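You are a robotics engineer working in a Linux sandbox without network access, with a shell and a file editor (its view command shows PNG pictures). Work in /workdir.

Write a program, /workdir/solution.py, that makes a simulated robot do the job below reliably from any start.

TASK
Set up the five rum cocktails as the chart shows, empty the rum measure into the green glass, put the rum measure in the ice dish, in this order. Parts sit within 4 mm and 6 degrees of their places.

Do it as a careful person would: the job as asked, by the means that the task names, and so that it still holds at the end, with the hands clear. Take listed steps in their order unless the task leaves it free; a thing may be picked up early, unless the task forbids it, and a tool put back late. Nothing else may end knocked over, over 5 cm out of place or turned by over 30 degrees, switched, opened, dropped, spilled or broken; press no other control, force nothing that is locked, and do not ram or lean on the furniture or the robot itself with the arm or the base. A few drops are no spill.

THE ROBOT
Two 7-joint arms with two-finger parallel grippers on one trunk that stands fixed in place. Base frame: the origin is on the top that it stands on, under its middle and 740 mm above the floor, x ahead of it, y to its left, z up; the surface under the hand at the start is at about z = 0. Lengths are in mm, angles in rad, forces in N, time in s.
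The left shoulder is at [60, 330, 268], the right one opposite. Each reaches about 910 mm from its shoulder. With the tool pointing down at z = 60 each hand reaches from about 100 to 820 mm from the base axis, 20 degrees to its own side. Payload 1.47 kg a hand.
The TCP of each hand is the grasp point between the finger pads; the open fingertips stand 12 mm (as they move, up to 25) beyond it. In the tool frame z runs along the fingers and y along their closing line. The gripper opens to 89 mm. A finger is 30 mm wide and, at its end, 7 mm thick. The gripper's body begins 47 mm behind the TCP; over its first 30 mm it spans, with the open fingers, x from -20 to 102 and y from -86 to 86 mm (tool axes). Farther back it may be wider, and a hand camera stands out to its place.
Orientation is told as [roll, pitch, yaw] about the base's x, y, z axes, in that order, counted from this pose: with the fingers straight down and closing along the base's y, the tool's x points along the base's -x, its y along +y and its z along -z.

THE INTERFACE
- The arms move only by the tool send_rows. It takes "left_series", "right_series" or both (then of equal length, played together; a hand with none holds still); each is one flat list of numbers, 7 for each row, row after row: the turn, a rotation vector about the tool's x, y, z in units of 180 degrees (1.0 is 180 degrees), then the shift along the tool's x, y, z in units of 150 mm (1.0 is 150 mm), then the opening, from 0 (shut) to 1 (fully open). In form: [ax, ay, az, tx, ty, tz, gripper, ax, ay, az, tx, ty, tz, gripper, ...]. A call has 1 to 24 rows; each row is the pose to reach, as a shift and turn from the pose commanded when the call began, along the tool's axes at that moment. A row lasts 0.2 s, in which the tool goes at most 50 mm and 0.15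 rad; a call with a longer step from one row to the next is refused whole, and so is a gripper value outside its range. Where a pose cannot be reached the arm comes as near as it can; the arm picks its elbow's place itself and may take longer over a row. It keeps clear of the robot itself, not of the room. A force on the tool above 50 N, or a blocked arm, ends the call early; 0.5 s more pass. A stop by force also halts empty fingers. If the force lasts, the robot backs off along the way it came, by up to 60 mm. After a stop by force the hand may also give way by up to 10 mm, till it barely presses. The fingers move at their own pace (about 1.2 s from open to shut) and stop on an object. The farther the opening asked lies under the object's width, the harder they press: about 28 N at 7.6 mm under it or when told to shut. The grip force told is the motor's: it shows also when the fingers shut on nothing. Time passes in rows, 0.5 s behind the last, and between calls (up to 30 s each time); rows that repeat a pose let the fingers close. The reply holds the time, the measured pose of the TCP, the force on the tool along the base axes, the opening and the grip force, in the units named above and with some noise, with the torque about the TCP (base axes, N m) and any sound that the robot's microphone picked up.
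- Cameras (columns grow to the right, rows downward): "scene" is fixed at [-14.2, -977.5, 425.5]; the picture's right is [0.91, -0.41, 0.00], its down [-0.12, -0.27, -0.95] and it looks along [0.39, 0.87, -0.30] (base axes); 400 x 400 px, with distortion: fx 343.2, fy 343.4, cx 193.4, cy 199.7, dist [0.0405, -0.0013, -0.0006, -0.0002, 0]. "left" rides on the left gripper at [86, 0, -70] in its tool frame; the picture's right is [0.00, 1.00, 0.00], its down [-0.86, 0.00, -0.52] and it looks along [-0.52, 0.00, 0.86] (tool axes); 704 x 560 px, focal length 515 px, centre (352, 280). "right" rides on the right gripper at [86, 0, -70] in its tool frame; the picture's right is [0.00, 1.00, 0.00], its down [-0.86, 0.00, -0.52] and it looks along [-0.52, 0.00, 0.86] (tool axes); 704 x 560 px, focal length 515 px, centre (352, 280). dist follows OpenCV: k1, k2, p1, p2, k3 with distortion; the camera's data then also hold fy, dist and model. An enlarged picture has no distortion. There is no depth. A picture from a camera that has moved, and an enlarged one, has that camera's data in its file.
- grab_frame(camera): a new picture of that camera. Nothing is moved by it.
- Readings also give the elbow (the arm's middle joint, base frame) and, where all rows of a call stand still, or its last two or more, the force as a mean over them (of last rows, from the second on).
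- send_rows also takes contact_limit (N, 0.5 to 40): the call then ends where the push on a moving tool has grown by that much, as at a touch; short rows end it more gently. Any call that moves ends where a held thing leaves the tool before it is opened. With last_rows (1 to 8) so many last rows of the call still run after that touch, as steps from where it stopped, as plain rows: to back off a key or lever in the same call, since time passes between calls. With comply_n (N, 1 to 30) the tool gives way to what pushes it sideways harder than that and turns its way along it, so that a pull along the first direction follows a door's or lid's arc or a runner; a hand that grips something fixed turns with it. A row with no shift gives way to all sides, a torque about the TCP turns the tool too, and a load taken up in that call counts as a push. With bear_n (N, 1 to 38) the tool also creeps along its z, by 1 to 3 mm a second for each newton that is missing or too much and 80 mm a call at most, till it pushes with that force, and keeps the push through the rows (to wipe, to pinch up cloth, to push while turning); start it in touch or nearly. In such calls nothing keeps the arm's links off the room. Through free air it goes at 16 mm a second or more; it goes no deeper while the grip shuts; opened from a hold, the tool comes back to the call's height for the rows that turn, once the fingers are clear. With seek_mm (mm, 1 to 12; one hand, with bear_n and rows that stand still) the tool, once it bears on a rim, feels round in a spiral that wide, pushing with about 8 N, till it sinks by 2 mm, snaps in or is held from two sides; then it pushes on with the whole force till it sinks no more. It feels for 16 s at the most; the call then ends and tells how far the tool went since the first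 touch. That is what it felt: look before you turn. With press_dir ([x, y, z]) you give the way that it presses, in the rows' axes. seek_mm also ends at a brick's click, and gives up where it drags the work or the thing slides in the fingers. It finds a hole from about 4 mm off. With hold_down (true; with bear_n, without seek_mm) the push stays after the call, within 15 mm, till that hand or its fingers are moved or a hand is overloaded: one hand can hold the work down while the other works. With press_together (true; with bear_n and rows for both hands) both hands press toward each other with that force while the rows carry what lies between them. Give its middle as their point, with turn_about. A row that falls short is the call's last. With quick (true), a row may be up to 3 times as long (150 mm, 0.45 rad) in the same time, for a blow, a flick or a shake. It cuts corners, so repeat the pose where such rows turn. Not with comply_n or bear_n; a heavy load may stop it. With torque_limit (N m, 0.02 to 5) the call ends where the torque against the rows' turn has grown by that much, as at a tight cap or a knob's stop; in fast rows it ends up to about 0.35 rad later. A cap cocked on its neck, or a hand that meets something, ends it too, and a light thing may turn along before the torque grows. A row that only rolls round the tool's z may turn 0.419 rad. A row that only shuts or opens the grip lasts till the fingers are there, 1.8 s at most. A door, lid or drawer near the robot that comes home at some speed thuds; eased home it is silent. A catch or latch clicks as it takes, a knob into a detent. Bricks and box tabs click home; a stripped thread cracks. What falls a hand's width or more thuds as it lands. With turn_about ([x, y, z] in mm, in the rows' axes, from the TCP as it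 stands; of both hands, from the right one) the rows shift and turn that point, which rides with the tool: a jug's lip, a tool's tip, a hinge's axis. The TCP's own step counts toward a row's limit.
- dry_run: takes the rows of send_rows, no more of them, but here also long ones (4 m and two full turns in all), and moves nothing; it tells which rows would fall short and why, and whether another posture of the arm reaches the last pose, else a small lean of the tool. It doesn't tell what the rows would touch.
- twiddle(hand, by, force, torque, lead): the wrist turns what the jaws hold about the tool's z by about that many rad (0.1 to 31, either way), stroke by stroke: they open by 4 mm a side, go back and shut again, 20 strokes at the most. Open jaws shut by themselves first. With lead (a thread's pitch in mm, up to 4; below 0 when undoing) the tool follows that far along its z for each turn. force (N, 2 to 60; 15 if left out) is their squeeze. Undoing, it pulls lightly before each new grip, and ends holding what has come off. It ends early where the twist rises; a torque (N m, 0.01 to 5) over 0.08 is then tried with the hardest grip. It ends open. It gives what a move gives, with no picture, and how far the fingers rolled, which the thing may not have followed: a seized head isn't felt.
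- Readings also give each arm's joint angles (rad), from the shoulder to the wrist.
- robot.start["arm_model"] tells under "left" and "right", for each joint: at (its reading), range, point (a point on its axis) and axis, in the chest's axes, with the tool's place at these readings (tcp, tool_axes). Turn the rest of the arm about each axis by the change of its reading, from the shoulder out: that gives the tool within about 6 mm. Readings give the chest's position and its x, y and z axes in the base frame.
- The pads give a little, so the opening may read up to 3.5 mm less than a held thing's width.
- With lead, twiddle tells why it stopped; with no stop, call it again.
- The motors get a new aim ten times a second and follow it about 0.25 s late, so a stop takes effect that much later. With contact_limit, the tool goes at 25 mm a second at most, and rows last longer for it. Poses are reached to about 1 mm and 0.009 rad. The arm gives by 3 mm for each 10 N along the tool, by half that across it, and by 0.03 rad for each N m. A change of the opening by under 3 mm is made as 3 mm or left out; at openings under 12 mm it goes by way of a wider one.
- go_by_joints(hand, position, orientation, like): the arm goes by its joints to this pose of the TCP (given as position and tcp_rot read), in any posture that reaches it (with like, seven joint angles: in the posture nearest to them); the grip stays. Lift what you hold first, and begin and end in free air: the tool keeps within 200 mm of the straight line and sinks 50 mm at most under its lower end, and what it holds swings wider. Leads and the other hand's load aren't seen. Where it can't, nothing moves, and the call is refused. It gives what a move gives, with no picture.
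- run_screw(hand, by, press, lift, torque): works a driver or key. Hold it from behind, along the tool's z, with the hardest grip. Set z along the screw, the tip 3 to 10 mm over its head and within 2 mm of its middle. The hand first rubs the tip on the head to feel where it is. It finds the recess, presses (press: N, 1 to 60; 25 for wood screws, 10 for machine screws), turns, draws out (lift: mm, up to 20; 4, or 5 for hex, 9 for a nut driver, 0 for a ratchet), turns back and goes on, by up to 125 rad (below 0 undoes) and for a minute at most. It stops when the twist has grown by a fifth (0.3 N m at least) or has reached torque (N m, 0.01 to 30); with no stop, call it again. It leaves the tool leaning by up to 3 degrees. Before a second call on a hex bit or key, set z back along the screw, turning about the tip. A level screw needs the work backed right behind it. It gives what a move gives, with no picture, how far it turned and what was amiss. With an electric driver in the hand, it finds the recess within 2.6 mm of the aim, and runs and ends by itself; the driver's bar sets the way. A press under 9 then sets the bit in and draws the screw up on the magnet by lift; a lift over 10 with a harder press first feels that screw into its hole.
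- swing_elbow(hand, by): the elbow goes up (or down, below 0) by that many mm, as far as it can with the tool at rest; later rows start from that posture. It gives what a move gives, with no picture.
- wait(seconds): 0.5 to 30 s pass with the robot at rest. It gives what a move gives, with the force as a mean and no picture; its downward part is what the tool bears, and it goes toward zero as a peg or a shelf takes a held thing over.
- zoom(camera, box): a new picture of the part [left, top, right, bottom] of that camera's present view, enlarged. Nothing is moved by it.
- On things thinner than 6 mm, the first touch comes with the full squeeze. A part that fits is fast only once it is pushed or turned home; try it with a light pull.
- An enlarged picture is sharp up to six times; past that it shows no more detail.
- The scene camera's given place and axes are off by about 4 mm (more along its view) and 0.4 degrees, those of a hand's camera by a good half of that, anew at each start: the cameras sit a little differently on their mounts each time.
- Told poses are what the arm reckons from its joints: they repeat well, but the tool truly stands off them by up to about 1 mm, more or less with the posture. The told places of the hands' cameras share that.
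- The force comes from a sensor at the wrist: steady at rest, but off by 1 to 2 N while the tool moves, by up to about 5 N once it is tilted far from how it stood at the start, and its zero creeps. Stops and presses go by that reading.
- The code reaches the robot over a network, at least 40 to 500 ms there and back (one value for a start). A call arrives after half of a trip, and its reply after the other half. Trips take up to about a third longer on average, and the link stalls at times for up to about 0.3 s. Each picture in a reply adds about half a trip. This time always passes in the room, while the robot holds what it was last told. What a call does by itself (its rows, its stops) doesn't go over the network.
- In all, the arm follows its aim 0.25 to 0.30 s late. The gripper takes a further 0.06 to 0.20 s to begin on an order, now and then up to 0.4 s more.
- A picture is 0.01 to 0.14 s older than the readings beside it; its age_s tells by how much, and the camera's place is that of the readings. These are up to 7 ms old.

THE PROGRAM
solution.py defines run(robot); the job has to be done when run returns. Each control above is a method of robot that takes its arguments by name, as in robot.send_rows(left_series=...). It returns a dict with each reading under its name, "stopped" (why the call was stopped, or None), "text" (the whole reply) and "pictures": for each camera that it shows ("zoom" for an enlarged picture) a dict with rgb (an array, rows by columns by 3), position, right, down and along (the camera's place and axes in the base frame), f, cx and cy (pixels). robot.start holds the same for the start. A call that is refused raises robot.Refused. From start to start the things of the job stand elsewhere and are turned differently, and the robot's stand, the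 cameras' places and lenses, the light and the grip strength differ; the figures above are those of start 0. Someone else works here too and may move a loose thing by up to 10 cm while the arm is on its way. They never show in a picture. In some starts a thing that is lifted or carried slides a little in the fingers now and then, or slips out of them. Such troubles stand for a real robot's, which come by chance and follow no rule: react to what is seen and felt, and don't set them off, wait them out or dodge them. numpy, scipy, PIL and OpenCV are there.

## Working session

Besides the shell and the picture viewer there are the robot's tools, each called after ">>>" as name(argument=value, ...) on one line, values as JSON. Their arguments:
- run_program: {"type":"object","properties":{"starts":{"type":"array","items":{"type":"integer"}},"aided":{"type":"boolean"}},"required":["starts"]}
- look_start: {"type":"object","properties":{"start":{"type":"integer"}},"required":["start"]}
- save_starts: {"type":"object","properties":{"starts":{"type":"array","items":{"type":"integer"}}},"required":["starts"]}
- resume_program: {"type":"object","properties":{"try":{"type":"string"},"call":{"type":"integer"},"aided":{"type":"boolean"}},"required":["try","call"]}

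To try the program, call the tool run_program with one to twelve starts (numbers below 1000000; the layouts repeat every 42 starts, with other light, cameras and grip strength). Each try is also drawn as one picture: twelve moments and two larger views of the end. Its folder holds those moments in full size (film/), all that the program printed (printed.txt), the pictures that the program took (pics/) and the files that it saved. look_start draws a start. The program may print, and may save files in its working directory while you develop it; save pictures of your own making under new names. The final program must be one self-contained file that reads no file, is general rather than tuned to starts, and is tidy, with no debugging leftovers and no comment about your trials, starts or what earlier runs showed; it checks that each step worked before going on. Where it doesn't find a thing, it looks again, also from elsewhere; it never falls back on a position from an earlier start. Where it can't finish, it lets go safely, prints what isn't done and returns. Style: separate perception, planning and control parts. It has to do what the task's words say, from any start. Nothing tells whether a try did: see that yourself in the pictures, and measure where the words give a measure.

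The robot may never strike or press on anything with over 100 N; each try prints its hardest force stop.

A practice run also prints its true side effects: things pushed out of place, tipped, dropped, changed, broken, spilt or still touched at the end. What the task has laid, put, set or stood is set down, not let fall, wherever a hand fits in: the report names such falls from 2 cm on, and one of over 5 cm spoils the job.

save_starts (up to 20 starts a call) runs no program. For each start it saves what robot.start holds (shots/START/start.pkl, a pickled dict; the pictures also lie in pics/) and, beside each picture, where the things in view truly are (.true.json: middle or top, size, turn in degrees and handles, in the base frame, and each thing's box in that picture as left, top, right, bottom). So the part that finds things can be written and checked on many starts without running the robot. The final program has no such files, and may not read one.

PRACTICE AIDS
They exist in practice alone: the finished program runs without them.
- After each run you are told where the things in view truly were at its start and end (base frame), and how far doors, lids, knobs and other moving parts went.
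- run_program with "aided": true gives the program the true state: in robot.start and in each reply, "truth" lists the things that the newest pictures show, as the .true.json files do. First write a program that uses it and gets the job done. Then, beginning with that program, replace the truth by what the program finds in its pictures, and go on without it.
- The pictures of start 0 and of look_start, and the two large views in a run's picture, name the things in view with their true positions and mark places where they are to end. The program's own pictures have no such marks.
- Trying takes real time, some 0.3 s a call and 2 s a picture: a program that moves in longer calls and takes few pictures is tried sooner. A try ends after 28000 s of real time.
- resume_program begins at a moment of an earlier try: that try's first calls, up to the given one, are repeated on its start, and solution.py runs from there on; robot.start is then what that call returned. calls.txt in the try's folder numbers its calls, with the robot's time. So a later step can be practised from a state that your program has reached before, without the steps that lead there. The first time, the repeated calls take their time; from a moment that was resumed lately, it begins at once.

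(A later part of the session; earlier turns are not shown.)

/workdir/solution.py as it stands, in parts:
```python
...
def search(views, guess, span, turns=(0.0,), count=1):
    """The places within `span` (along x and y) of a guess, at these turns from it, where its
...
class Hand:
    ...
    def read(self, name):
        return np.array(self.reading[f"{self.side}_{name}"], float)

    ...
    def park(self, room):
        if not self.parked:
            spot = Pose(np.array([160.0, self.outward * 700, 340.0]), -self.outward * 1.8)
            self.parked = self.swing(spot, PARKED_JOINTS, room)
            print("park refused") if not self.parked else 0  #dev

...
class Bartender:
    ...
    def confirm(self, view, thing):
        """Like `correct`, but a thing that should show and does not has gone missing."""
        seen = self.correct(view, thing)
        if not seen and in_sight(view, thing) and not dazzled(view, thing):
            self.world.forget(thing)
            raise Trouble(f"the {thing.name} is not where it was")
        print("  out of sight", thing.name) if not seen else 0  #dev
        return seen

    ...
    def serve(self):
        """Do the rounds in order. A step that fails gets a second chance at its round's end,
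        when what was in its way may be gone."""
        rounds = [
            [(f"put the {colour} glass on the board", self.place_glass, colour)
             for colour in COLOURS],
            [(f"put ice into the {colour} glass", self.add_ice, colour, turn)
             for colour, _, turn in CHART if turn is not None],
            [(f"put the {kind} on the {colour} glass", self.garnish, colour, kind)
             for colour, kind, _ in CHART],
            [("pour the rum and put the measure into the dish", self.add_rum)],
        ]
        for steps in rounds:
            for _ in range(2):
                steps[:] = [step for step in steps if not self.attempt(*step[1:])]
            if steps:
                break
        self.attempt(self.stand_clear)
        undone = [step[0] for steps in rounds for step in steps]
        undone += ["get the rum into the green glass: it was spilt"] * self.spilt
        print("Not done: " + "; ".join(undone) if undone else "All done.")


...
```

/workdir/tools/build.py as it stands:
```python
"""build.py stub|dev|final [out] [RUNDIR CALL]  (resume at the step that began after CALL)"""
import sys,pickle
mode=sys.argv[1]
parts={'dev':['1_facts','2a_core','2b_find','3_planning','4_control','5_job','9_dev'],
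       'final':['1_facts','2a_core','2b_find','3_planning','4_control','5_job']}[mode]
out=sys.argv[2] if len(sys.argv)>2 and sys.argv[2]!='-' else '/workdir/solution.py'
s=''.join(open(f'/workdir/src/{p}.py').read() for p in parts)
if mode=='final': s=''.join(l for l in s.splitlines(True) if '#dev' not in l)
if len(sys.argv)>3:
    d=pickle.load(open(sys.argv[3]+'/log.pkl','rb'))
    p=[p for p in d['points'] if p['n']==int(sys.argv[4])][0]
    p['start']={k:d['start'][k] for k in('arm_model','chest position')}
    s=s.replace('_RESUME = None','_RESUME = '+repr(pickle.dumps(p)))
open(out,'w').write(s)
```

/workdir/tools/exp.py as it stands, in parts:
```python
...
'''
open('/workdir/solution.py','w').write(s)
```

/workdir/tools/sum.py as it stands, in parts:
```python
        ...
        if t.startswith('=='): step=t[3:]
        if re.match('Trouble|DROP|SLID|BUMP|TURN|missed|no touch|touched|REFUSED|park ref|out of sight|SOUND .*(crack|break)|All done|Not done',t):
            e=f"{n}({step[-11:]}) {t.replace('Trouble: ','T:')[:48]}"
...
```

```bash
cd /workdir && cp -r src src_bak14 && cat > /tmp/scan.py <<'E'
import glob,re,collections
C=collections.defaultdict(list);n=0
for f in sorted(glob.glob('/workdir/runs/0[4-7]*_start*/log.txt')):
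    r=f.split('/')[-2]
    src=open(f.replace('log.txt','solution.py')).read()
    if int(r[:3])<43 or re.search(r'^_(DROPS|ONLY|LOST|SLIDE|PINE|SQ|GAIN|RESUME) = (?!None)',src,re.M): continue
    n+=1
    for l in open(f):
        l=l.split('] ',1)[-1].strip()
        for k in('SOUND','BUMP','touched','no touch','park refused','REFUSED','STOP','Trouble','SLID','TURN','out of sight','EXC','Not done'):
            if l.startswith(k):
                key=re.sub(r'(green|blue|orange|yellow|red) glass','glass',l) if k in('Trouble','STOP','SOUND','REFUSED','out of sight') else k
                key=re.sub(r'[-\d.]+','#',key)[:90]
                C[key].append(r)
print(n)
for k,v in sorted(C.items()): print(len(v),k,sorted(set(v))[-3:])
E
python3 /tmp/scan.py
```

```text
49
3 Not done ['045_start98', '050_start238', '052_start44']
2 REFUSED go_by_joints it found no way there; nothing moved ['045_start92', '052_start78']
14 SLID ['052_start50', '056_start400', '056_start405']
2 SOUND heard thud ['043_start52', '067_start412']
2 STOP stopped in row # (left hand): the held thing left the tool; the commanded pose is now ['043_start52', '067_start412']
4 STOP stopped in row # (right hand): the held thing left the tool; the commanded pose is no ['045_start98', '050_start308', '067_start414']
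23 TURN ['067_start412', '067_start414', '067_start416']
1 Trouble MIXED ('orange', 'red') ['056_start405']
2 Trouble MIXED ('orange', 'yellow') ['056_start400', '056_start404']
11 Trouble: neither hand can do it with the glass where it is# ['045_start98']
2 Trouble: stopped in row # (left hand): the held thing left the tool; the commanded pose is ['043_start52', '067_start412']
4 Trouble: stopped in row # (right hand): the held thing left the tool; the commanded pose i ['045_start98', '050_start308', '067_start414']
1 Trouble: the fingers do not get hold of the ice# ['050_start238']
4 Trouble: the glass had to be told from the glass# ['056_start404', '056_start405', '056_start407']
8 Trouble: the glass is not where it was# ['052_start19', '052_start50', '058_start412']
1 Trouble: the ice is not where it was let go# ['050_start238']
12 Trouble: the ice is not where it was# ['050_start238']
57 Trouble: the search for the board is given up# ['052_start44']
3 Trouble: there is no sign of the board# ['052_start44']
57 out of sight dish ['067_start414', '067_start416', '067_start419']
6 out of sight glass ['045_start78', '052_start78', '067_start414']
1 out of sight ice ['050_start238']
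5 out of sight measure ['043_start50', '045_start86', '052_start86']
10 out of sight rack ['052_start316', '052_start86', '067_start416']
```

```bash
cd /workdir && python3 tools/build.py dev
```

```text
(no output)
```

>>> run_program(starts=[430,431,432,433,434,435,436,437,438,439], aided=true)

```text
start 430: the program ran to its end; ended at 863 s after 478 calls; force stops 0; side effects: none; picture: runs/078_start430/film.png
truly, at the start (base frame, mm): tasting board middle [208.0, 14.0, 11.0], turned 80.0 degrees; green glass middle [478.0, -79.0, 41.0], turned 68.0 degrees; ice block middle [290.0, 471.0, 20.0], turned -24.0 degrees; lime wheel middle [432.0, -346.0, 27.0], turned -93.0 degrees; blue glass middle [408.0, 219.0, 41.0], turned 80.0 degrees; ice block middle [348.0, 456.0, 20.0], turned -17.0 degrees; lime wheel middle [364.0, -343.0, 27.0], turned -93.0 degrees; orange glass middle [374.0, 88.0, 41.0], turned 68.0 degrees; ice block middle [305.0, 529.0, 20.0], turned -10.0 degrees; orange wheel middle [500.0, -349.0, 33.0], turned -93.0 degrees; yellow glass middle [365.0, -170.0, 41.0], turned -73.0 degrees; pineapple wedge middle [398.0, -344.0, 27.0], turned -93.0 degrees; red glass middle [388.0, -28.0, 41.0], turned 2.0 degrees; lemon wheel middle [466.0, -347.0, 30.0], turned -93.0 degrees; rum measure middle [305.0, 350.0, 28.0], turned 20.0 degrees; dish top [327.0, 493.0, 4.0], turned -15.0 degrees
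truly, at the end (base frame, mm): tasting board middle [208.0, 14.0, 11.0], turned 80.0 degrees; orange glass middle [196.0, 15.0, 54.0], turned 53.0 degrees; yellow glass middle [212.0, 107.0, 54.0], turned -73.0 degrees; pineapple wedge middle [202.0, 132.0, 93.0], turned -69.0 degrees; red glass middle [228.0, 199.0, 54.0], turned 31.0 degrees; lemon wheel middle [218.0, 223.0, 92.0], turned 111.0 degrees; rum measure middle [329.0, 493.0, 32.0], turned 53.0 degrees; dish top [327.0, 493.0, 4.0], turned -15.0 degrees; ice dish middle [327.0, 493.0, 7.0], turned -15.0 degrees
[478] All done.

start 431: the program ran to its end; ended at 715 s after 474 calls; force stops 0; side effects: none; picture: runs/078_start431/film.png
truly, at the start (base frame, mm): tasting board middle [284.0, 190.0, 11.0], turned -96.0 degrees; green glass middle [433.0, 20.0, 41.0], turned -101.0 degrees; ice block middle [158.0, 556.0, 20.0], turned -80.0 degrees; lime wheel middle [344.0, -145.0, 27.0], turned -94.0 degrees; blue glass middle [458.0, 584.0, 41.0], turned -8.0 degrees; ice block middle [178.0, 499.0, 20.0], turned -73.0 degrees; lime wheel middle [276.0, -141.0, 27.0], turned -94.0 degrees; orange glass middle [486.0, 167.0, 41.0], turned 135.0 degrees; ice block middle [214.0, 576.0, 20.0], turned -66.0 degrees; orange wheel middle [412.0, -150.0, 33.0], turned -94.0 degrees; yellow glass middle [338.0, -350.0, 41.0], turned 12.0 degrees; pineapple wedge middle [310.0, -143.0, 27.0], turned -94.0 degrees; red glass middle [510.0, 404.0, 41.0], turned 18.0 degrees; lemon wheel middle [378.0, -147.0, 30.0], turned -94.0 degrees; rum measure middle [514.0, 254.0, 28.0], turned -1.0 degrees; dish top [196.0, 538.0, 4.0], turned -71.0 degrees
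truly, at the end (base frame, mm): tasting board middle [284.0, 190.0, 11.0], turned -96.0 degrees; green glass middle [315.0, 371.0, 54.0], turned -40.0 degrees; ice block middle [306.0, 280.0, 43.0], turned -161.0 degrees; lime wheel middle [327.0, 346.0, 92.0], turned -66.0 degrees; blue glass middle [305.0, 281.0, 54.0], turned -82.0 degrees; ice block middle [296.0, 190.0, 43.0], turned -138.0 degrees; lime wheel middle [317.0, 257.0, 92.0], turned -66.0 degrees; orange glass middle [295.0, 189.0, 54.0], turned 31.0 degrees; orange wheel middle [307.0, 164.0, 92.0], turned -66.0 degrees; yellow glass middle [287.0, 99.0, 54.0], turned 72.0 degrees; pineapple wedge middle [298.0, 75.0, 93.0], turned -66.0 degrees; red glass middle [279.0, 6.0, 54.0], turned 153.0 degrees; lemon wheel middle [290.0, -18.0, 92.0], turned -66.0 degrees; rum measure middle [195.0, 538.0, 32.0], turned -59.0 degrees; dish top [196.0, 538.0, 4.0], turned -71.0 degrees; ice dish middle [196.0, 538.0, 7.0], turned -71.0 degrees
[474] All done.

start 432: the program ran to its end; ended at 835 s after 481 calls; force stops 0; side effects: none; picture: runs/078_start432/film.png
truly, at the start (base frame, mm): tasting board middle [273.0, -80.0, 11.0], turned -88.0 degrees; green glass middle [407.0, -181.0, 41.0], turned 66.0 degrees; lime wheel middle [232.0, -456.0, 27.0], turned -64.0 degrees; blue glass middle [418.0, 160.0, 41.0], turned 163.0 degrees; lime wheel middle [171.0, -486.0, 27.0], turned -64.0 degrees; orange glass middle [437.0, -82.0, 41.0], turned -1.0 degrees; ice block middle [340.0, 335.0, 20.0], turned -137.0 degrees; orange wheel middle [293.0, -427.0, 33.0], turned -64.0 degrees; yellow glass middle [412.0, -440.0, 41.0], turned 5.0 degrees; pineapple wedge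 middle [201.0, -471.0, 27.0], turned -64.0 degrees; red glass middle [430.0, 14.0, 41.0], turned 63.0 degrees; lemon wheel middle [263.0, -442.0, 30.0], turned -64.0 degrees; rum measure middle [467.0, 250.0, 28.0], turned 33.0 degrees
truly, at the end (base frame, mm): tasting board middle [273.0, -80.0, 11.0], turned -88.0 degrees; green glass middle [280.0, 104.0, 54.0], turned 81.0 degrees; ice block middle [283.0, 12.0, 43.0], turned 117.0 degrees; blue glass middle [283.0, 13.0, 54.0], turned 163.0 degrees; lime wheel middle [297.0, -10.0, 92.0], turned 121.0 degrees; orange glass middle [285.0, -80.0, 54.0], turned 104.0 degrees; ice block middle [280.0, 103.0, 43.0], turned -178.0 degrees; orange wheel middle [298.0, -102.0, 92.0], turned 121.0 degrees; yellow glass middle [287.0, -171.0, 54.0], turned 80.0 degrees; pineapple wedge middle [301.0, -194.0, 93.0], turned -59.0 degrees; red glass middle [290.0, -263.0, 54.0], turned 33.0 degrees; lemon wheel middle [304.0, -286.0, 92.0], turned -59.0 degrees; garnish rack middle [232.0, -456.0, 9.0], turned -64.0 degrees
[481] All done.

start 433: the program ran to its end; ended at 943 s after 552 calls; force stops 0; side effects: none; picture: runs/078_start433/film.png
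truly, at the start (base frame, mm): tasting board middle [212.0, -21.0, 11.0], turned 99.0 degrees; green glass middle [392.0, -127.0, 41.0], turned -98.0 degrees; ice block middle [364.0, 393.0, 20.0], turned -15.0 degrees; lime wheel middle [400.0, -344.0, 27.0], turned -98.0 degrees; blue glass middle [365.0, 194.0, 41.0], turned -70.0 degrees; ice block middle [423.0, 387.0, 20.0], turned -8.0 degrees; lime wheel middle [332.0, -334.0, 27.0], turned -98.0 degrees; orange glass middle [419.0, -24.0, 41.0], turned -1.0 degrees; ice block middle [370.0, 453.0, 20.0], turned -1.0 degrees; orange wheel middle [467.0, -353.0, 33.0], turned -98.0 degrees; yellow glass middle [415.0, -221.0, 41.0], turned 174.0 degrees; pineapple wedge middle [366.0, -339.0, 27.0], turned -98.0 degrees; red glass middle [357.0, 101.0, 41.0], turned 89.0 degrees; lemon wheel middle [433.0, -348.0, 30.0], turned -98.0 degrees; rum measure middle [230.0, 374.0, 28.0], turned 58.0 degrees; dish top [397.0, 420.0, 4.0], turned -6.0 degrees
truly, at the end (base frame, mm): tasting board middle [212.0, -22.0, 11.0], turned 99.0 degrees; green glass middle [227.0, -205.0, 54.0], turned -70.0 degrees; ice block middle [228.0, -206.0, 43.0], turned -81.0 degrees; lime wheel middle [198.0, -93.0, 92.0], turned -51.0 degrees; blue glass middle [214.0, -115.0, 54.0], turned -72.0 degrees; ice block middle [201.0, -25.0, 43.0], turned -122.0 degrees; lime wheel middle [210.0, -185.0, 92.0], turned -51.0 degrees; orange glass middle [200.0, -23.0, 54.0], turned 14.0 degrees; ice block middle [215.0, -115.0, 43.0], turned -56.0 degrees; orange wheel middle [183.0, -2.0, 92.0], turned -51.0 degrees; yellow glass middle [185.0, 67.0, 54.0], turned -153.0 degrees; pineapple wedge middle [169.0, 89.0, 93.0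], turned -51.0 degrees; red glass middle [172.0, 159.0, 54.0], turned 104.0 degrees; lemon wheel middle [155.0, 180.0, 92.0], turned 129.0 degrees; rum measure middle [397.0, 420.0, 32.0], turned 28.0 degrees; dish top [397.0, 420.0, 4.0], turned -6.0 degrees
[45] STOP stopped in row 5 (left hand): the held thing left the tool; the commanded pose is now the measured one
[45] Trouble: stopped in row 5 (left hand): the held thing left the tool; the commanded pose is now the measured one.
[552] All done.

start 434: the program ran to its end; ended at 918 s after 513 calls; force stops 0; side effects: none; picture: runs/078_start434/film.png
truly, at the start (base frame, mm): tasting board middle [221.0, -42.0, 11.0], turned -86.0 degrees; green glass middle [435.0, -195.0, 41.0], turned 107.0 degrees; ice block middle [221.0, 383.0, 20.0], turned -108.0 degrees; lime wheel middle [250.0, -385.0, 27.0], turned -68.0 degrees; blue glass middle [351.0, 169.0, 41.0], turned 77.0 degrees; ice block middle [211.0, 324.0, 20.0], turned -101.0 degrees; lime wheel middle [187.0, -410.0, 27.0], turned -68.0 degrees; orange glass middle [449.0, 42.0, 41.0], turned 159.0 degrees; ice block middle [280.0, 373.0, 20.0], turned -94.0 degrees; orange wheel middle [313.0, -360.0, 33.0], turned -68.0 degrees; yellow glass middle [427.0, -290.0, 41.0], turned 85.0 degrees; pineapple wedge middle [218.0, -398.0, 27.0], turned -68.0 degrees; red glass middle [431.0, -60.0, 41.0], turned -156.0 degrees; lemon wheel middle [282.0, -372.0, 30.0], turned -68.0 degrees; rum measure middle [418.0, 414.0, 28.0], turned -85.0 degrees; dish top [246.0, 349.0, 4.0], turned -99.0 degrees
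truly, at the end (base frame, mm): tasting board middle [221.0, -42.0, 11.0], turned -86.0 degrees; green glass middle [220.0, 142.0, 54.0], turned 17.0 degrees; ice block middle [225.0, 50.0, 43.0], turned 119.0 degrees; lime wheel middle [234.0, 120.0, 92.0], turned 124.0 degrees; blue glass middle [226.0, 50.0, 54.0], turned 77.0 degrees; ice block middle [232.0, -41.0, 43.0], turned -35.0 degrees; lime wheel middle [241.0, 29.0, 92.0], turned 125.0 degrees; orange glass middle [231.0, -42.0, 54.0], turned 45.0 degrees; orange wheel middle [247.0, -63.0, 92.0], turned 125.0 degrees; yellow glass middle [240.0, -133.0, 54.0], turned 86.0 degrees; pineapple wedge middle [255.0, -155.0, 93.0], turned 124.0 degrees; red glass middle [246.0, -224.0, 54.0], turned 174.0 degrees; lemon wheel middle [261.0, -246.0, 92.0], turned -56.0 degrees; rum measure middle [247.0, 349.0, 32.0], turned 19.0 degrees; dish top [246.0, 349.0, 4.0], turned -99.0 degrees
[513] All done.

start 435: the program ran to its end; ended at 825 s after 501 calls; force stops 0; side effects: none; picture: runs/078_start435/film.png
truly, at the start (base frame, mm): tasting board middle [202.0, -13.0, 11.0], turned 73.0 degrees; green glass middle [458.0, -124.0, 41.0], turned 67.0 degrees; ice block middle [242.0, 312.0, 20.0], turned 52.0 degrees; lime wheel middle [345.0, -323.0, 27.0], turned -84.0 degrees; blue glass middle [415.0, 469.0, 41.0], turned -70.0 degrees; ice block middle [271.0, 365.0, 20.0], turned 59.0 degrees; lime wheel middle [278.0, -330.0, 27.0], turned -84.0 degrees; orange glass middle [496.0, 8.0, 41.0], turned 25.0 degrees; ice block middle [189.0, 341.0, 20.0], turned 66.0 degrees; orange wheel middle [413.0, -316.0, 33.0], turned -84.0 degrees; yellow glass middle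 [510.0, -221.0, 41.0], turned 8.0 degrees; pineapple wedge middle [312.0, -326.0, 27.0], turned -84.0 degrees; red glass middle [431.0, 147.0, 41.0], turned -164.0 degrees; lemon wheel middle [379.0, -320.0, 30.0], turned -84.0 degrees; rum measure middle [368.0, 275.0, 28.0], turned 161.0 degrees; dish top [230.0, 353.0, 4.0], turned 61.0 degrees
truly, at the end (base frame, mm): tasting board middle [202.0, -13.0, 11.0], turned 73.0 degrees; green glass middle [135.0, -186.0, 54.0], turned 142.0 degrees; ice block middle [135.0, -185.0, 43.0], turned 161.0 degrees; lime wheel middle [129.0, -160.0, 92.0], turned -77.0 degrees; blue glass middle [163.0, -97.0, 54.0], turned -160.0 degrees; ice block middle [163.0, -97.0, 43.0], turned -172.0 degrees; lime wheel middle [158.0, -71.0, 92.0], turned -77.0 degrees; orange glass middle [190.0, -9.0, 54.0], turned 127.0 degrees; ice block middle [189.0, -9.0, 43.0], turned 32.0 degrees; orange wheel middle [185.0, 18.0, 92.0], turned 103.0 degrees; yellow glass middle [218.0, 78.0, 54.0], turned -82.0 degrees; pineapple wedge middle [212.0, 104.0, 93.0], turned 103.0 degrees; red glass middle [246.0, 166.0, 54.0], turned -149.0 degrees; lemon wheel middle [239.0, 192.0, 92.0], turned 103.0 degrees; rum measure middle [230.0, 353.0, 32.0], turned 177.0 degrees; dish top [230.0, 353.0, 4.0], turned 61.0 degrees
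[501] All done.

start 436: the program ran to its end; ended at 701 s after 469 calls; force stops 0; side effects: none; picture: runs/078_start436/film.png
truly, at the start (base frame, mm): tasting board middle [226.0, -50.0, 11.0], turned -76.0 degrees; green glass middle [410.0, -158.0, 41.0], turned 85.0 degrees; ice block middle [271.0, 310.0, 20.0], turned 75.0 degrees; lime wheel middle [209.0, -468.0, 27.0], turned -67.0 degrees; blue glass middle [426.0, 118.0, 41.0], turned -34.0 degrees; ice block middle [277.0, 370.0, 20.0], turned 82.0 degrees; lime wheel middle [146.0, -494.0, 27.0], turned -67.0 degrees; orange glass middle [411.0, -68.0, 41.0], turned -2.0 degrees; ice block middle [211.0, 317.0, 20.0], turned 89.0 degrees; orange wheel middle [272.0, -442.0, 33.0], turned -67.0 degrees; yellow glass middle [417.0, -359.0, 41.0], turned -141.0 degrees; pineapple wedge middle [177.0, -481.0, 27.0], turned -67.0 degrees; red glass middle [413.0, 23.0, 41.0], turned -164.0 degrees; lemon wheel middle [240.0, -455.0, 30.0], turned -67.0 degrees; dish top [244.0, 343.0, 4.0], turned 84.0 degrees
truly, at the end (base frame, mm): tasting board middle [226.0, -50.0, 11.0], turned -76.0 degrees; green glass middle [192.0, 131.0, 54.0], turned 115.0 degrees; orange glass middle [237.0, -47.0, 54.0], turned 13.0 degrees; orange wheel middle [256.0, -65.0, 92.0], turned 134.0 degrees; yellow glass middle [260.0, -135.0, 54.0], turned -53.0 degrees; pineapple wedge middle [279.0, -154.0, 93.0], turned -46.0 degrees; red glass middle [283.0, -226.0, 54.0], turned 166.0 degrees; lemon wheel middle [302.0, -246.0, 92.0], turned -46.0 degrees; rum measure middle [245.0, 345.0, 32.0], turned 58.0 degrees; dish top [244.0, 343.0, 4.0], turned 84.0 degrees; garnish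 rack middle [209.0, -468.0, 9.0], turned -67.0 degrees
[469] All done.

start 437: the program ran to its end; ended at 821 s after 551 calls; force stops 0; side effects: none; picture: runs/078_start437/film.png
truly, at the start (base frame, mm): tasting board middle [256.0, 111.0, 11.0], turned -91.0 degrees; green glass middle [441.0, 166.0, 41.0], turned 4.0 degrees; lime wheel middle [202.0, -202.0, 27.0], turned -79.0 degrees; blue glass middle [386.0, 72.0, 41.0], turned 119.0 degrees; ice block middle [280.0, 585.0, 20.0], turned 47.0 degrees; lime wheel middle [135.0, -215.0, 27.0], turned -79.0 degrees; orange glass middle [388.0, -133.0, 41.0], turned -73.0 degrees; orange wheel middle [269.0, -189.0, 33.0], turned -79.0 degrees; yellow glass middle [376.0, -322.0, 41.0], turned -176.0 degrees; pineapple wedge middle [168.0, -209.0, 27.0], turned -79.0 degrees; red glass middle [81.0, 197.0, 41.0], turned 115.0 degrees; lemon wheel middle [235.0, -196.0, 30.0], turned -79.0 degrees; rum measure middle [368.0, 315.0, 28.0], turned -123.0 degrees; recipe chart middle [570.0, 450.0, 133.0], turned -80.0 degrees; ice dish middle [237.0, 582.0, 7.0], turned 49.0 degrees; leaflet middle [560.0, -231.0, 133.0], turned -97.0 degrees
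truly, at the end (base frame, mm): tasting board middle [256.0, 111.0, 11.0], turned -91.0 degrees; green glass middle [269.0, 295.0, 54.0], turned -83.0 degrees; ice block middle [269.0, 202.0, 43.0], turned -64.0 degrees; lime wheel middle [283.0, 272.0, 92.0], turned -61.0 degrees; blue glass middle [269.0, 203.0, 54.0], turned 148.0 degrees; ice block middle [268.0, 110.0, 43.0], turned -41.0 degrees; lime wheel middle [283.0, 179.0, 92.0], turned 120.0 degrees; orange glass middle [268.0, 111.0, 54.0], turned -47.0 degrees; orange wheel middle [281.0, 87.0, 92.0], turned -60.0 degrees; yellow glass middle [267.0, 19.0, 54.0], turned -117.0 degrees; pineapple wedge middle [280.0, -5.0, 93.0], turned -61.0 degrees; red glass middle [267.0, -71.0, 54.0], turned 158.0 degrees; lemon wheel middle [280.0, -95.0, 92.0], turned -61.0 degrees; rum measure middle [238.0, 582.0, 32.0], turned -63.0 degrees; dish top [237.0, 582.0, 4.0], turned 49.0 degrees; ice dish middle [237.0, 582.0, 7.0], turned 49.0 degrees
[551] All done.

start 438: the program ran to its end; ended at 746 s after 496 calls; force stops 0; side effects: none; picture: runs/078_start438/film.png
truly, at the start (base frame, mm): tasting board middle [224.0, 116.0, 11.0], turned 82.0 degrees; green glass middle [391.0, -12.0, 41.0], turned -29.0 degrees; ice block middle [191.0, 472.0, 20.0], turned 106.0 degrees; lime wheel middle [433.0, -247.0, 27.0], turned -99.0 degrees; blue glass middle [445.0, 404.0, 41.0], turned -154.0 degrees; ice block middle [166.0, 527.0, 20.0], turned 113.0 degrees; lime wheel middle [366.0, -236.0, 27.0], turned -99.0 degrees; orange glass middle [371.0, 241.0, 41.0], turned 0.0 degrees; ice block middle [137.0, 447.0, 20.0], turned 120.0 degrees; orange wheel middle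 [500.0, -258.0, 33.0], turned -99.0 degrees; yellow glass middle [491.0, -58.0, 41.0], turned 91.0 degrees; pineapple wedge middle [399.0, -241.0, 27.0], turned -99.0 degrees; red glass middle [468.0, 217.0, 41.0], turned 163.0 degrees; lemon wheel middle [467.0, -252.0, 30.0], turned -99.0 degrees; rum measure middle [483.0, 301.0, 28.0], turned 43.0 degrees; dish top [151.0, 487.0, 4.0], turned 115.0 degrees
truly, at the end (base frame, mm): tasting board middle [224.0, 116.0, 11.0], turned 82.0 degrees; green glass middle [186.0, -65.0, 54.0], turned -14.0 degrees; lime wheel middle [189.0, 50.0, 92.0], turned -68.0 degrees; blue glass middle [199.0, 26.0, 54.0], turned 101.0 degrees; lime wheel middle [176.0, -41.0, 92.0], turned -68.0 degrees; orange glass middle [212.0, 117.0, 54.0], turned 15.0 degrees; orange wheel middle [203.0, 142.0, 92.0], turned -68.0 degrees; yellow glass middle [226.0, 209.0, 54.0], turned -14.0 degrees; pineapple wedge middle [216.0, 235.0, 93.0], turned 112.0 degrees; red glass middle [239.0, 300.0, 54.0], turned 132.0 degrees; lemon wheel middle [229.0, 325.0, 92.0], turned 112.0 degrees; rum measure middle [152.0, 487.0, 32.0], turned -138.0 degrees; dish top [151.0, 487.0, 4.0], turned 115.0 degrees; ice dish middle [151.0, 487.0, 7.0], turned 115.0 degrees
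[496] All done.

start 439: the program ran to its end; ended at 797 s after 491 calls; force stops 0; side effects: none; picture: runs/078_start439/film.png
truly, at the start (base frame, mm): tasting board middle [327.0, -90.0, 11.0], turned -91.0 degrees; green glass middle [503.0, -419.0, 41.0], turned 90.0 degrees; ice block middle [394.0, 399.0, 20.0], turned 104.0 degrees; lime wheel middle [363.0, -420.0, 27.0], turned -76.0 degrees; blue glass middle [398.0, 209.0, 41.0], turned 68.0 degrees; ice block middle [371.0, 454.0, 20.0], turned 111.0 degrees; lime wheel middle [297.0, -437.0, 27.0], turned -76.0 degrees; orange glass middle [212.0, -47.0, 41.0], turned 73.0 degrees; orange wheel middle [429.0, -403.0, 33.0], turned -76.0 degrees; yellow glass middle [457.0, -160.0, 41.0], turned -140.0 degrees; pineapple wedge middle [330.0, -428.0, 27.0], turned -76.0 degrees; red glass middle [282.0, 241.0, 41.0], turned 3.0 degrees; lemon wheel middle [396.0, -411.0, 30.0], turned -76.0 degrees; rum measure middle [493.0, 169.0, 28.0], turned -4.0 degrees; recipe chart middle [643.0, 127.0, 133.0], turned -91.0 degrees
truly, at the end (base frame, mm): tasting board middle [327.0, -90.0, 11.0], turned -91.0 degrees; green glass middle [341.0, 95.0, 54.0], turned -45.0 degrees; lime wheel middle [354.0, 72.0, 92.0], turned 120.0 degrees; blue glass middle [340.0, 3.0, 54.0], turned 53.0 degrees; ice block middle [340.0, 1.0, 43.0], turned 24.0 degrees; lime wheel middle [353.0, -20.0, 92.0], turned 119.0 degrees; orange glass middle [339.0, -89.0, 54.0], turned 57.0 degrees; ice block middle [340.0, -90.0, 43.0], turned 50.0 degrees; orange wheel middle [352.0, -112.0, 92.0], turned 119.0 degrees; yellow glass middle [339.0, -182.0, 54.0], turned -140.0 degrees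; pineapple wedge middle [352.0, -206.0, 93.0], turned -60.0 degrees; red glass middle [338.0, -274.0, 54.0], turned -43.0 degrees; lemon wheel middle [352.0, -297.0, 92.0], turned -61.0 degrees; rum measure middle [355.0, 415.0, 32.0], turned 116.0 degrees
[491] All done.
```

```bash
cd /workdir; python3 tools/judge.py runs/078_*; grep -c " missed " runs/078_*/log.txt | tr '\n' ' '; grep -E "Trouble|SOUND|BUMP|EXC" runs/078_*/log.txt | cut -c1-140
```

```text
078_start430   1/0.0/43   1/1.4/43   1/2.2/43  0/1.0  1/0.4  0/0.6  1/1.0  1/1.9
078_start431   1/0.0/43   0/1.4/43  -2/1.4/43  0/0.8  0/1.4  0/0.8  0/1.1  0/1.1
078_start432   0/1.0/43   0/1.0/43  -1/1.0/43 -1/1.6 -1/0.7 -1/2.1 -1/0.7 -1/0.7
078_start433   0/1.4/43   0/1.0/43  -1/2.2/43  0/1.4  0/1.4  0/0.5  0/1.4  0/0.5
078_start434   1/1.4/43   0/1.0/43   1/1.4/43  0/1.6  1/1.8  1/1.9  0/0.9  0/0.9
078_start435  -2/1.0/43   0/0.0/43  -1/1.0/43  0/0.8  0/1.4  0/1.2  0/0.8  0/1.1
078_start436   0/1.4/43   1/1.4/43   1/1.0/43  0/1.4  0/1.1  0/1.8  0/0.8  0/0.2
078_start437   1/1.0/43   2/1.0/43   0/1.0/43  0/1.2  1/0.7  1/0.3  0/0.3  0/0.3
078_start438   0/2.0/43   1/1.4/43   0/1.0/43  0/1.5  0/1.5  0/1.4  0/0.6  0/0.6
078_start439   1/1.0/43   0/2.0/43   1/1.4/43  1/1.1  0/1.1  0/1.1  1/0.3  0/1.2
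runs/078_start430/log.txt:0 runs/078_start431/log.txt:0 runs/078_start432/log.txt:0 runs/078_start433/log.txt:0 runs/078_start434/log.txt:1 runs/078_start435/log.txt:0 runs/078_start436/log.txt:0 runs/078_start437/log.txt:0 runs/078_start438/log.txt:0 runs/078_start439/log.txt:2 runs/078_start433/log.txt:[45] Trouble: stopped in row 5 (left hand): the held thing left the tool; the commanded pose is now the measured o
```

```bash
cd /workdir && python3 tools/build.py final && cp solution.py final_v4.py && python3 -c "import ast;ast.parse(open('solution.py').read())" && grep -n -E "#dev|DEBUG|truth|open\(|pickle" solution.py; awk 'length>100' solution.py | wc -l; wc -l solution.py; diff final_v3.py final_v4.py; python3 -m pyflakes solution.py 2>&1 | head -5
```

```text
0
2223 solution.py
1250,1251c1250,1251
<     if shape in FRUIT_SIZES:  # barely squeezed: fruit is soft
<         hold = Hold(FRUIT_THICKNESS, 18.0, (6.3, 6.15, 6.0), FRUIT_SIZES[shape][1] - 14,
---
>     if shape in FRUIT_SIZES:  # it is soft, and from 1 mm under its width the jaws would dent it
>         hold = Hold(FRUIT_THICKNESS, 18.0, (6.3, 6.2, 6.15, 6.1), FRUIT_SIZES[shape][1] - 14,
1332c1332
<         self.chances = np.exp(-0.5 * (np.linalg.norm(offsets, axis=1) / spread) ** 2)
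---
>         self.chances = np.exp(-np.linalg.norm(offsets, axis=1) / spread)
1340c1340
<         self.chances *= 1 - 0.8 * self.takes[nearest]
---
>         self.chances *= 1 - 0.85 * self.takes[nearest]
1646,1647c1646,1647
<     def holds(self, width):
<         return self.read("finger_force") > 1.0 and abs(self.read("width") - width) < 4.0
---
>     def holds(self, width, force=1.0):
>         return self.read("finger_force") > force and abs(self.read("width") - width) < 4.0
1784c1784
<             if hand.holds(hold.width):
---
>             if hand.holds(hold.width, 1.0 if squeeze == hold.squeezes[-1] else 1.8):
1791,1793c1791,1794
<         """Lower the thing by `depth` till it rests in its seat, groping for that if need be."""
<         hand = self.hand
<         for _ in range(20):
---
>         """Lower the thing by `depth` till it rests in its seat, groping for that if need be.
>         Each miss moves it a little in the fingers, and a jam half way down much more."""
>         hand, patience = self.hand, 12
>         while patience > 0:
1799c1800
<             if hand.lower(6.5, 0.7 * limit, 0.55 * limit) and self.height_over(seat) > depth - 2:
---
>             if hand.lower(6.5, 0.7 * limit, 0.55 * limit):
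1801,1802c1802,1805
<             elif hand.lower(self.height_over(seat) + 5, limit, limit):
<                 if self.height_over(seat) < depth / 2:
---
>                 patience -= 1
>             else:
>                 touched = hand.lower(self.height_over(seat) + 5, limit, limit)
>                 if touched and self.height_over(seat) < 4.5:
1803a1807
>                 patience -= 4
2064c2068
<             groping = Groping(box(*[np.linspace(-5, 5, 21)] * 2, (0,)), 1.4, 1.2)
---
>             groping = Groping(box(*[np.linspace(-5, 5, 21)] * 2, (0,)), 1.2, 1.2)
2118c2122
<         groping = Groping(np.outer(np.linspace(-5, 5, 101), bearing(yaw)), 1.0, 0.45)
---
>         groping = Groping(np.outer(np.linspace(-5, 5, 101), bearing(yaw)), 1.0, 0.55)
python3.13: No module named pyflakes
```

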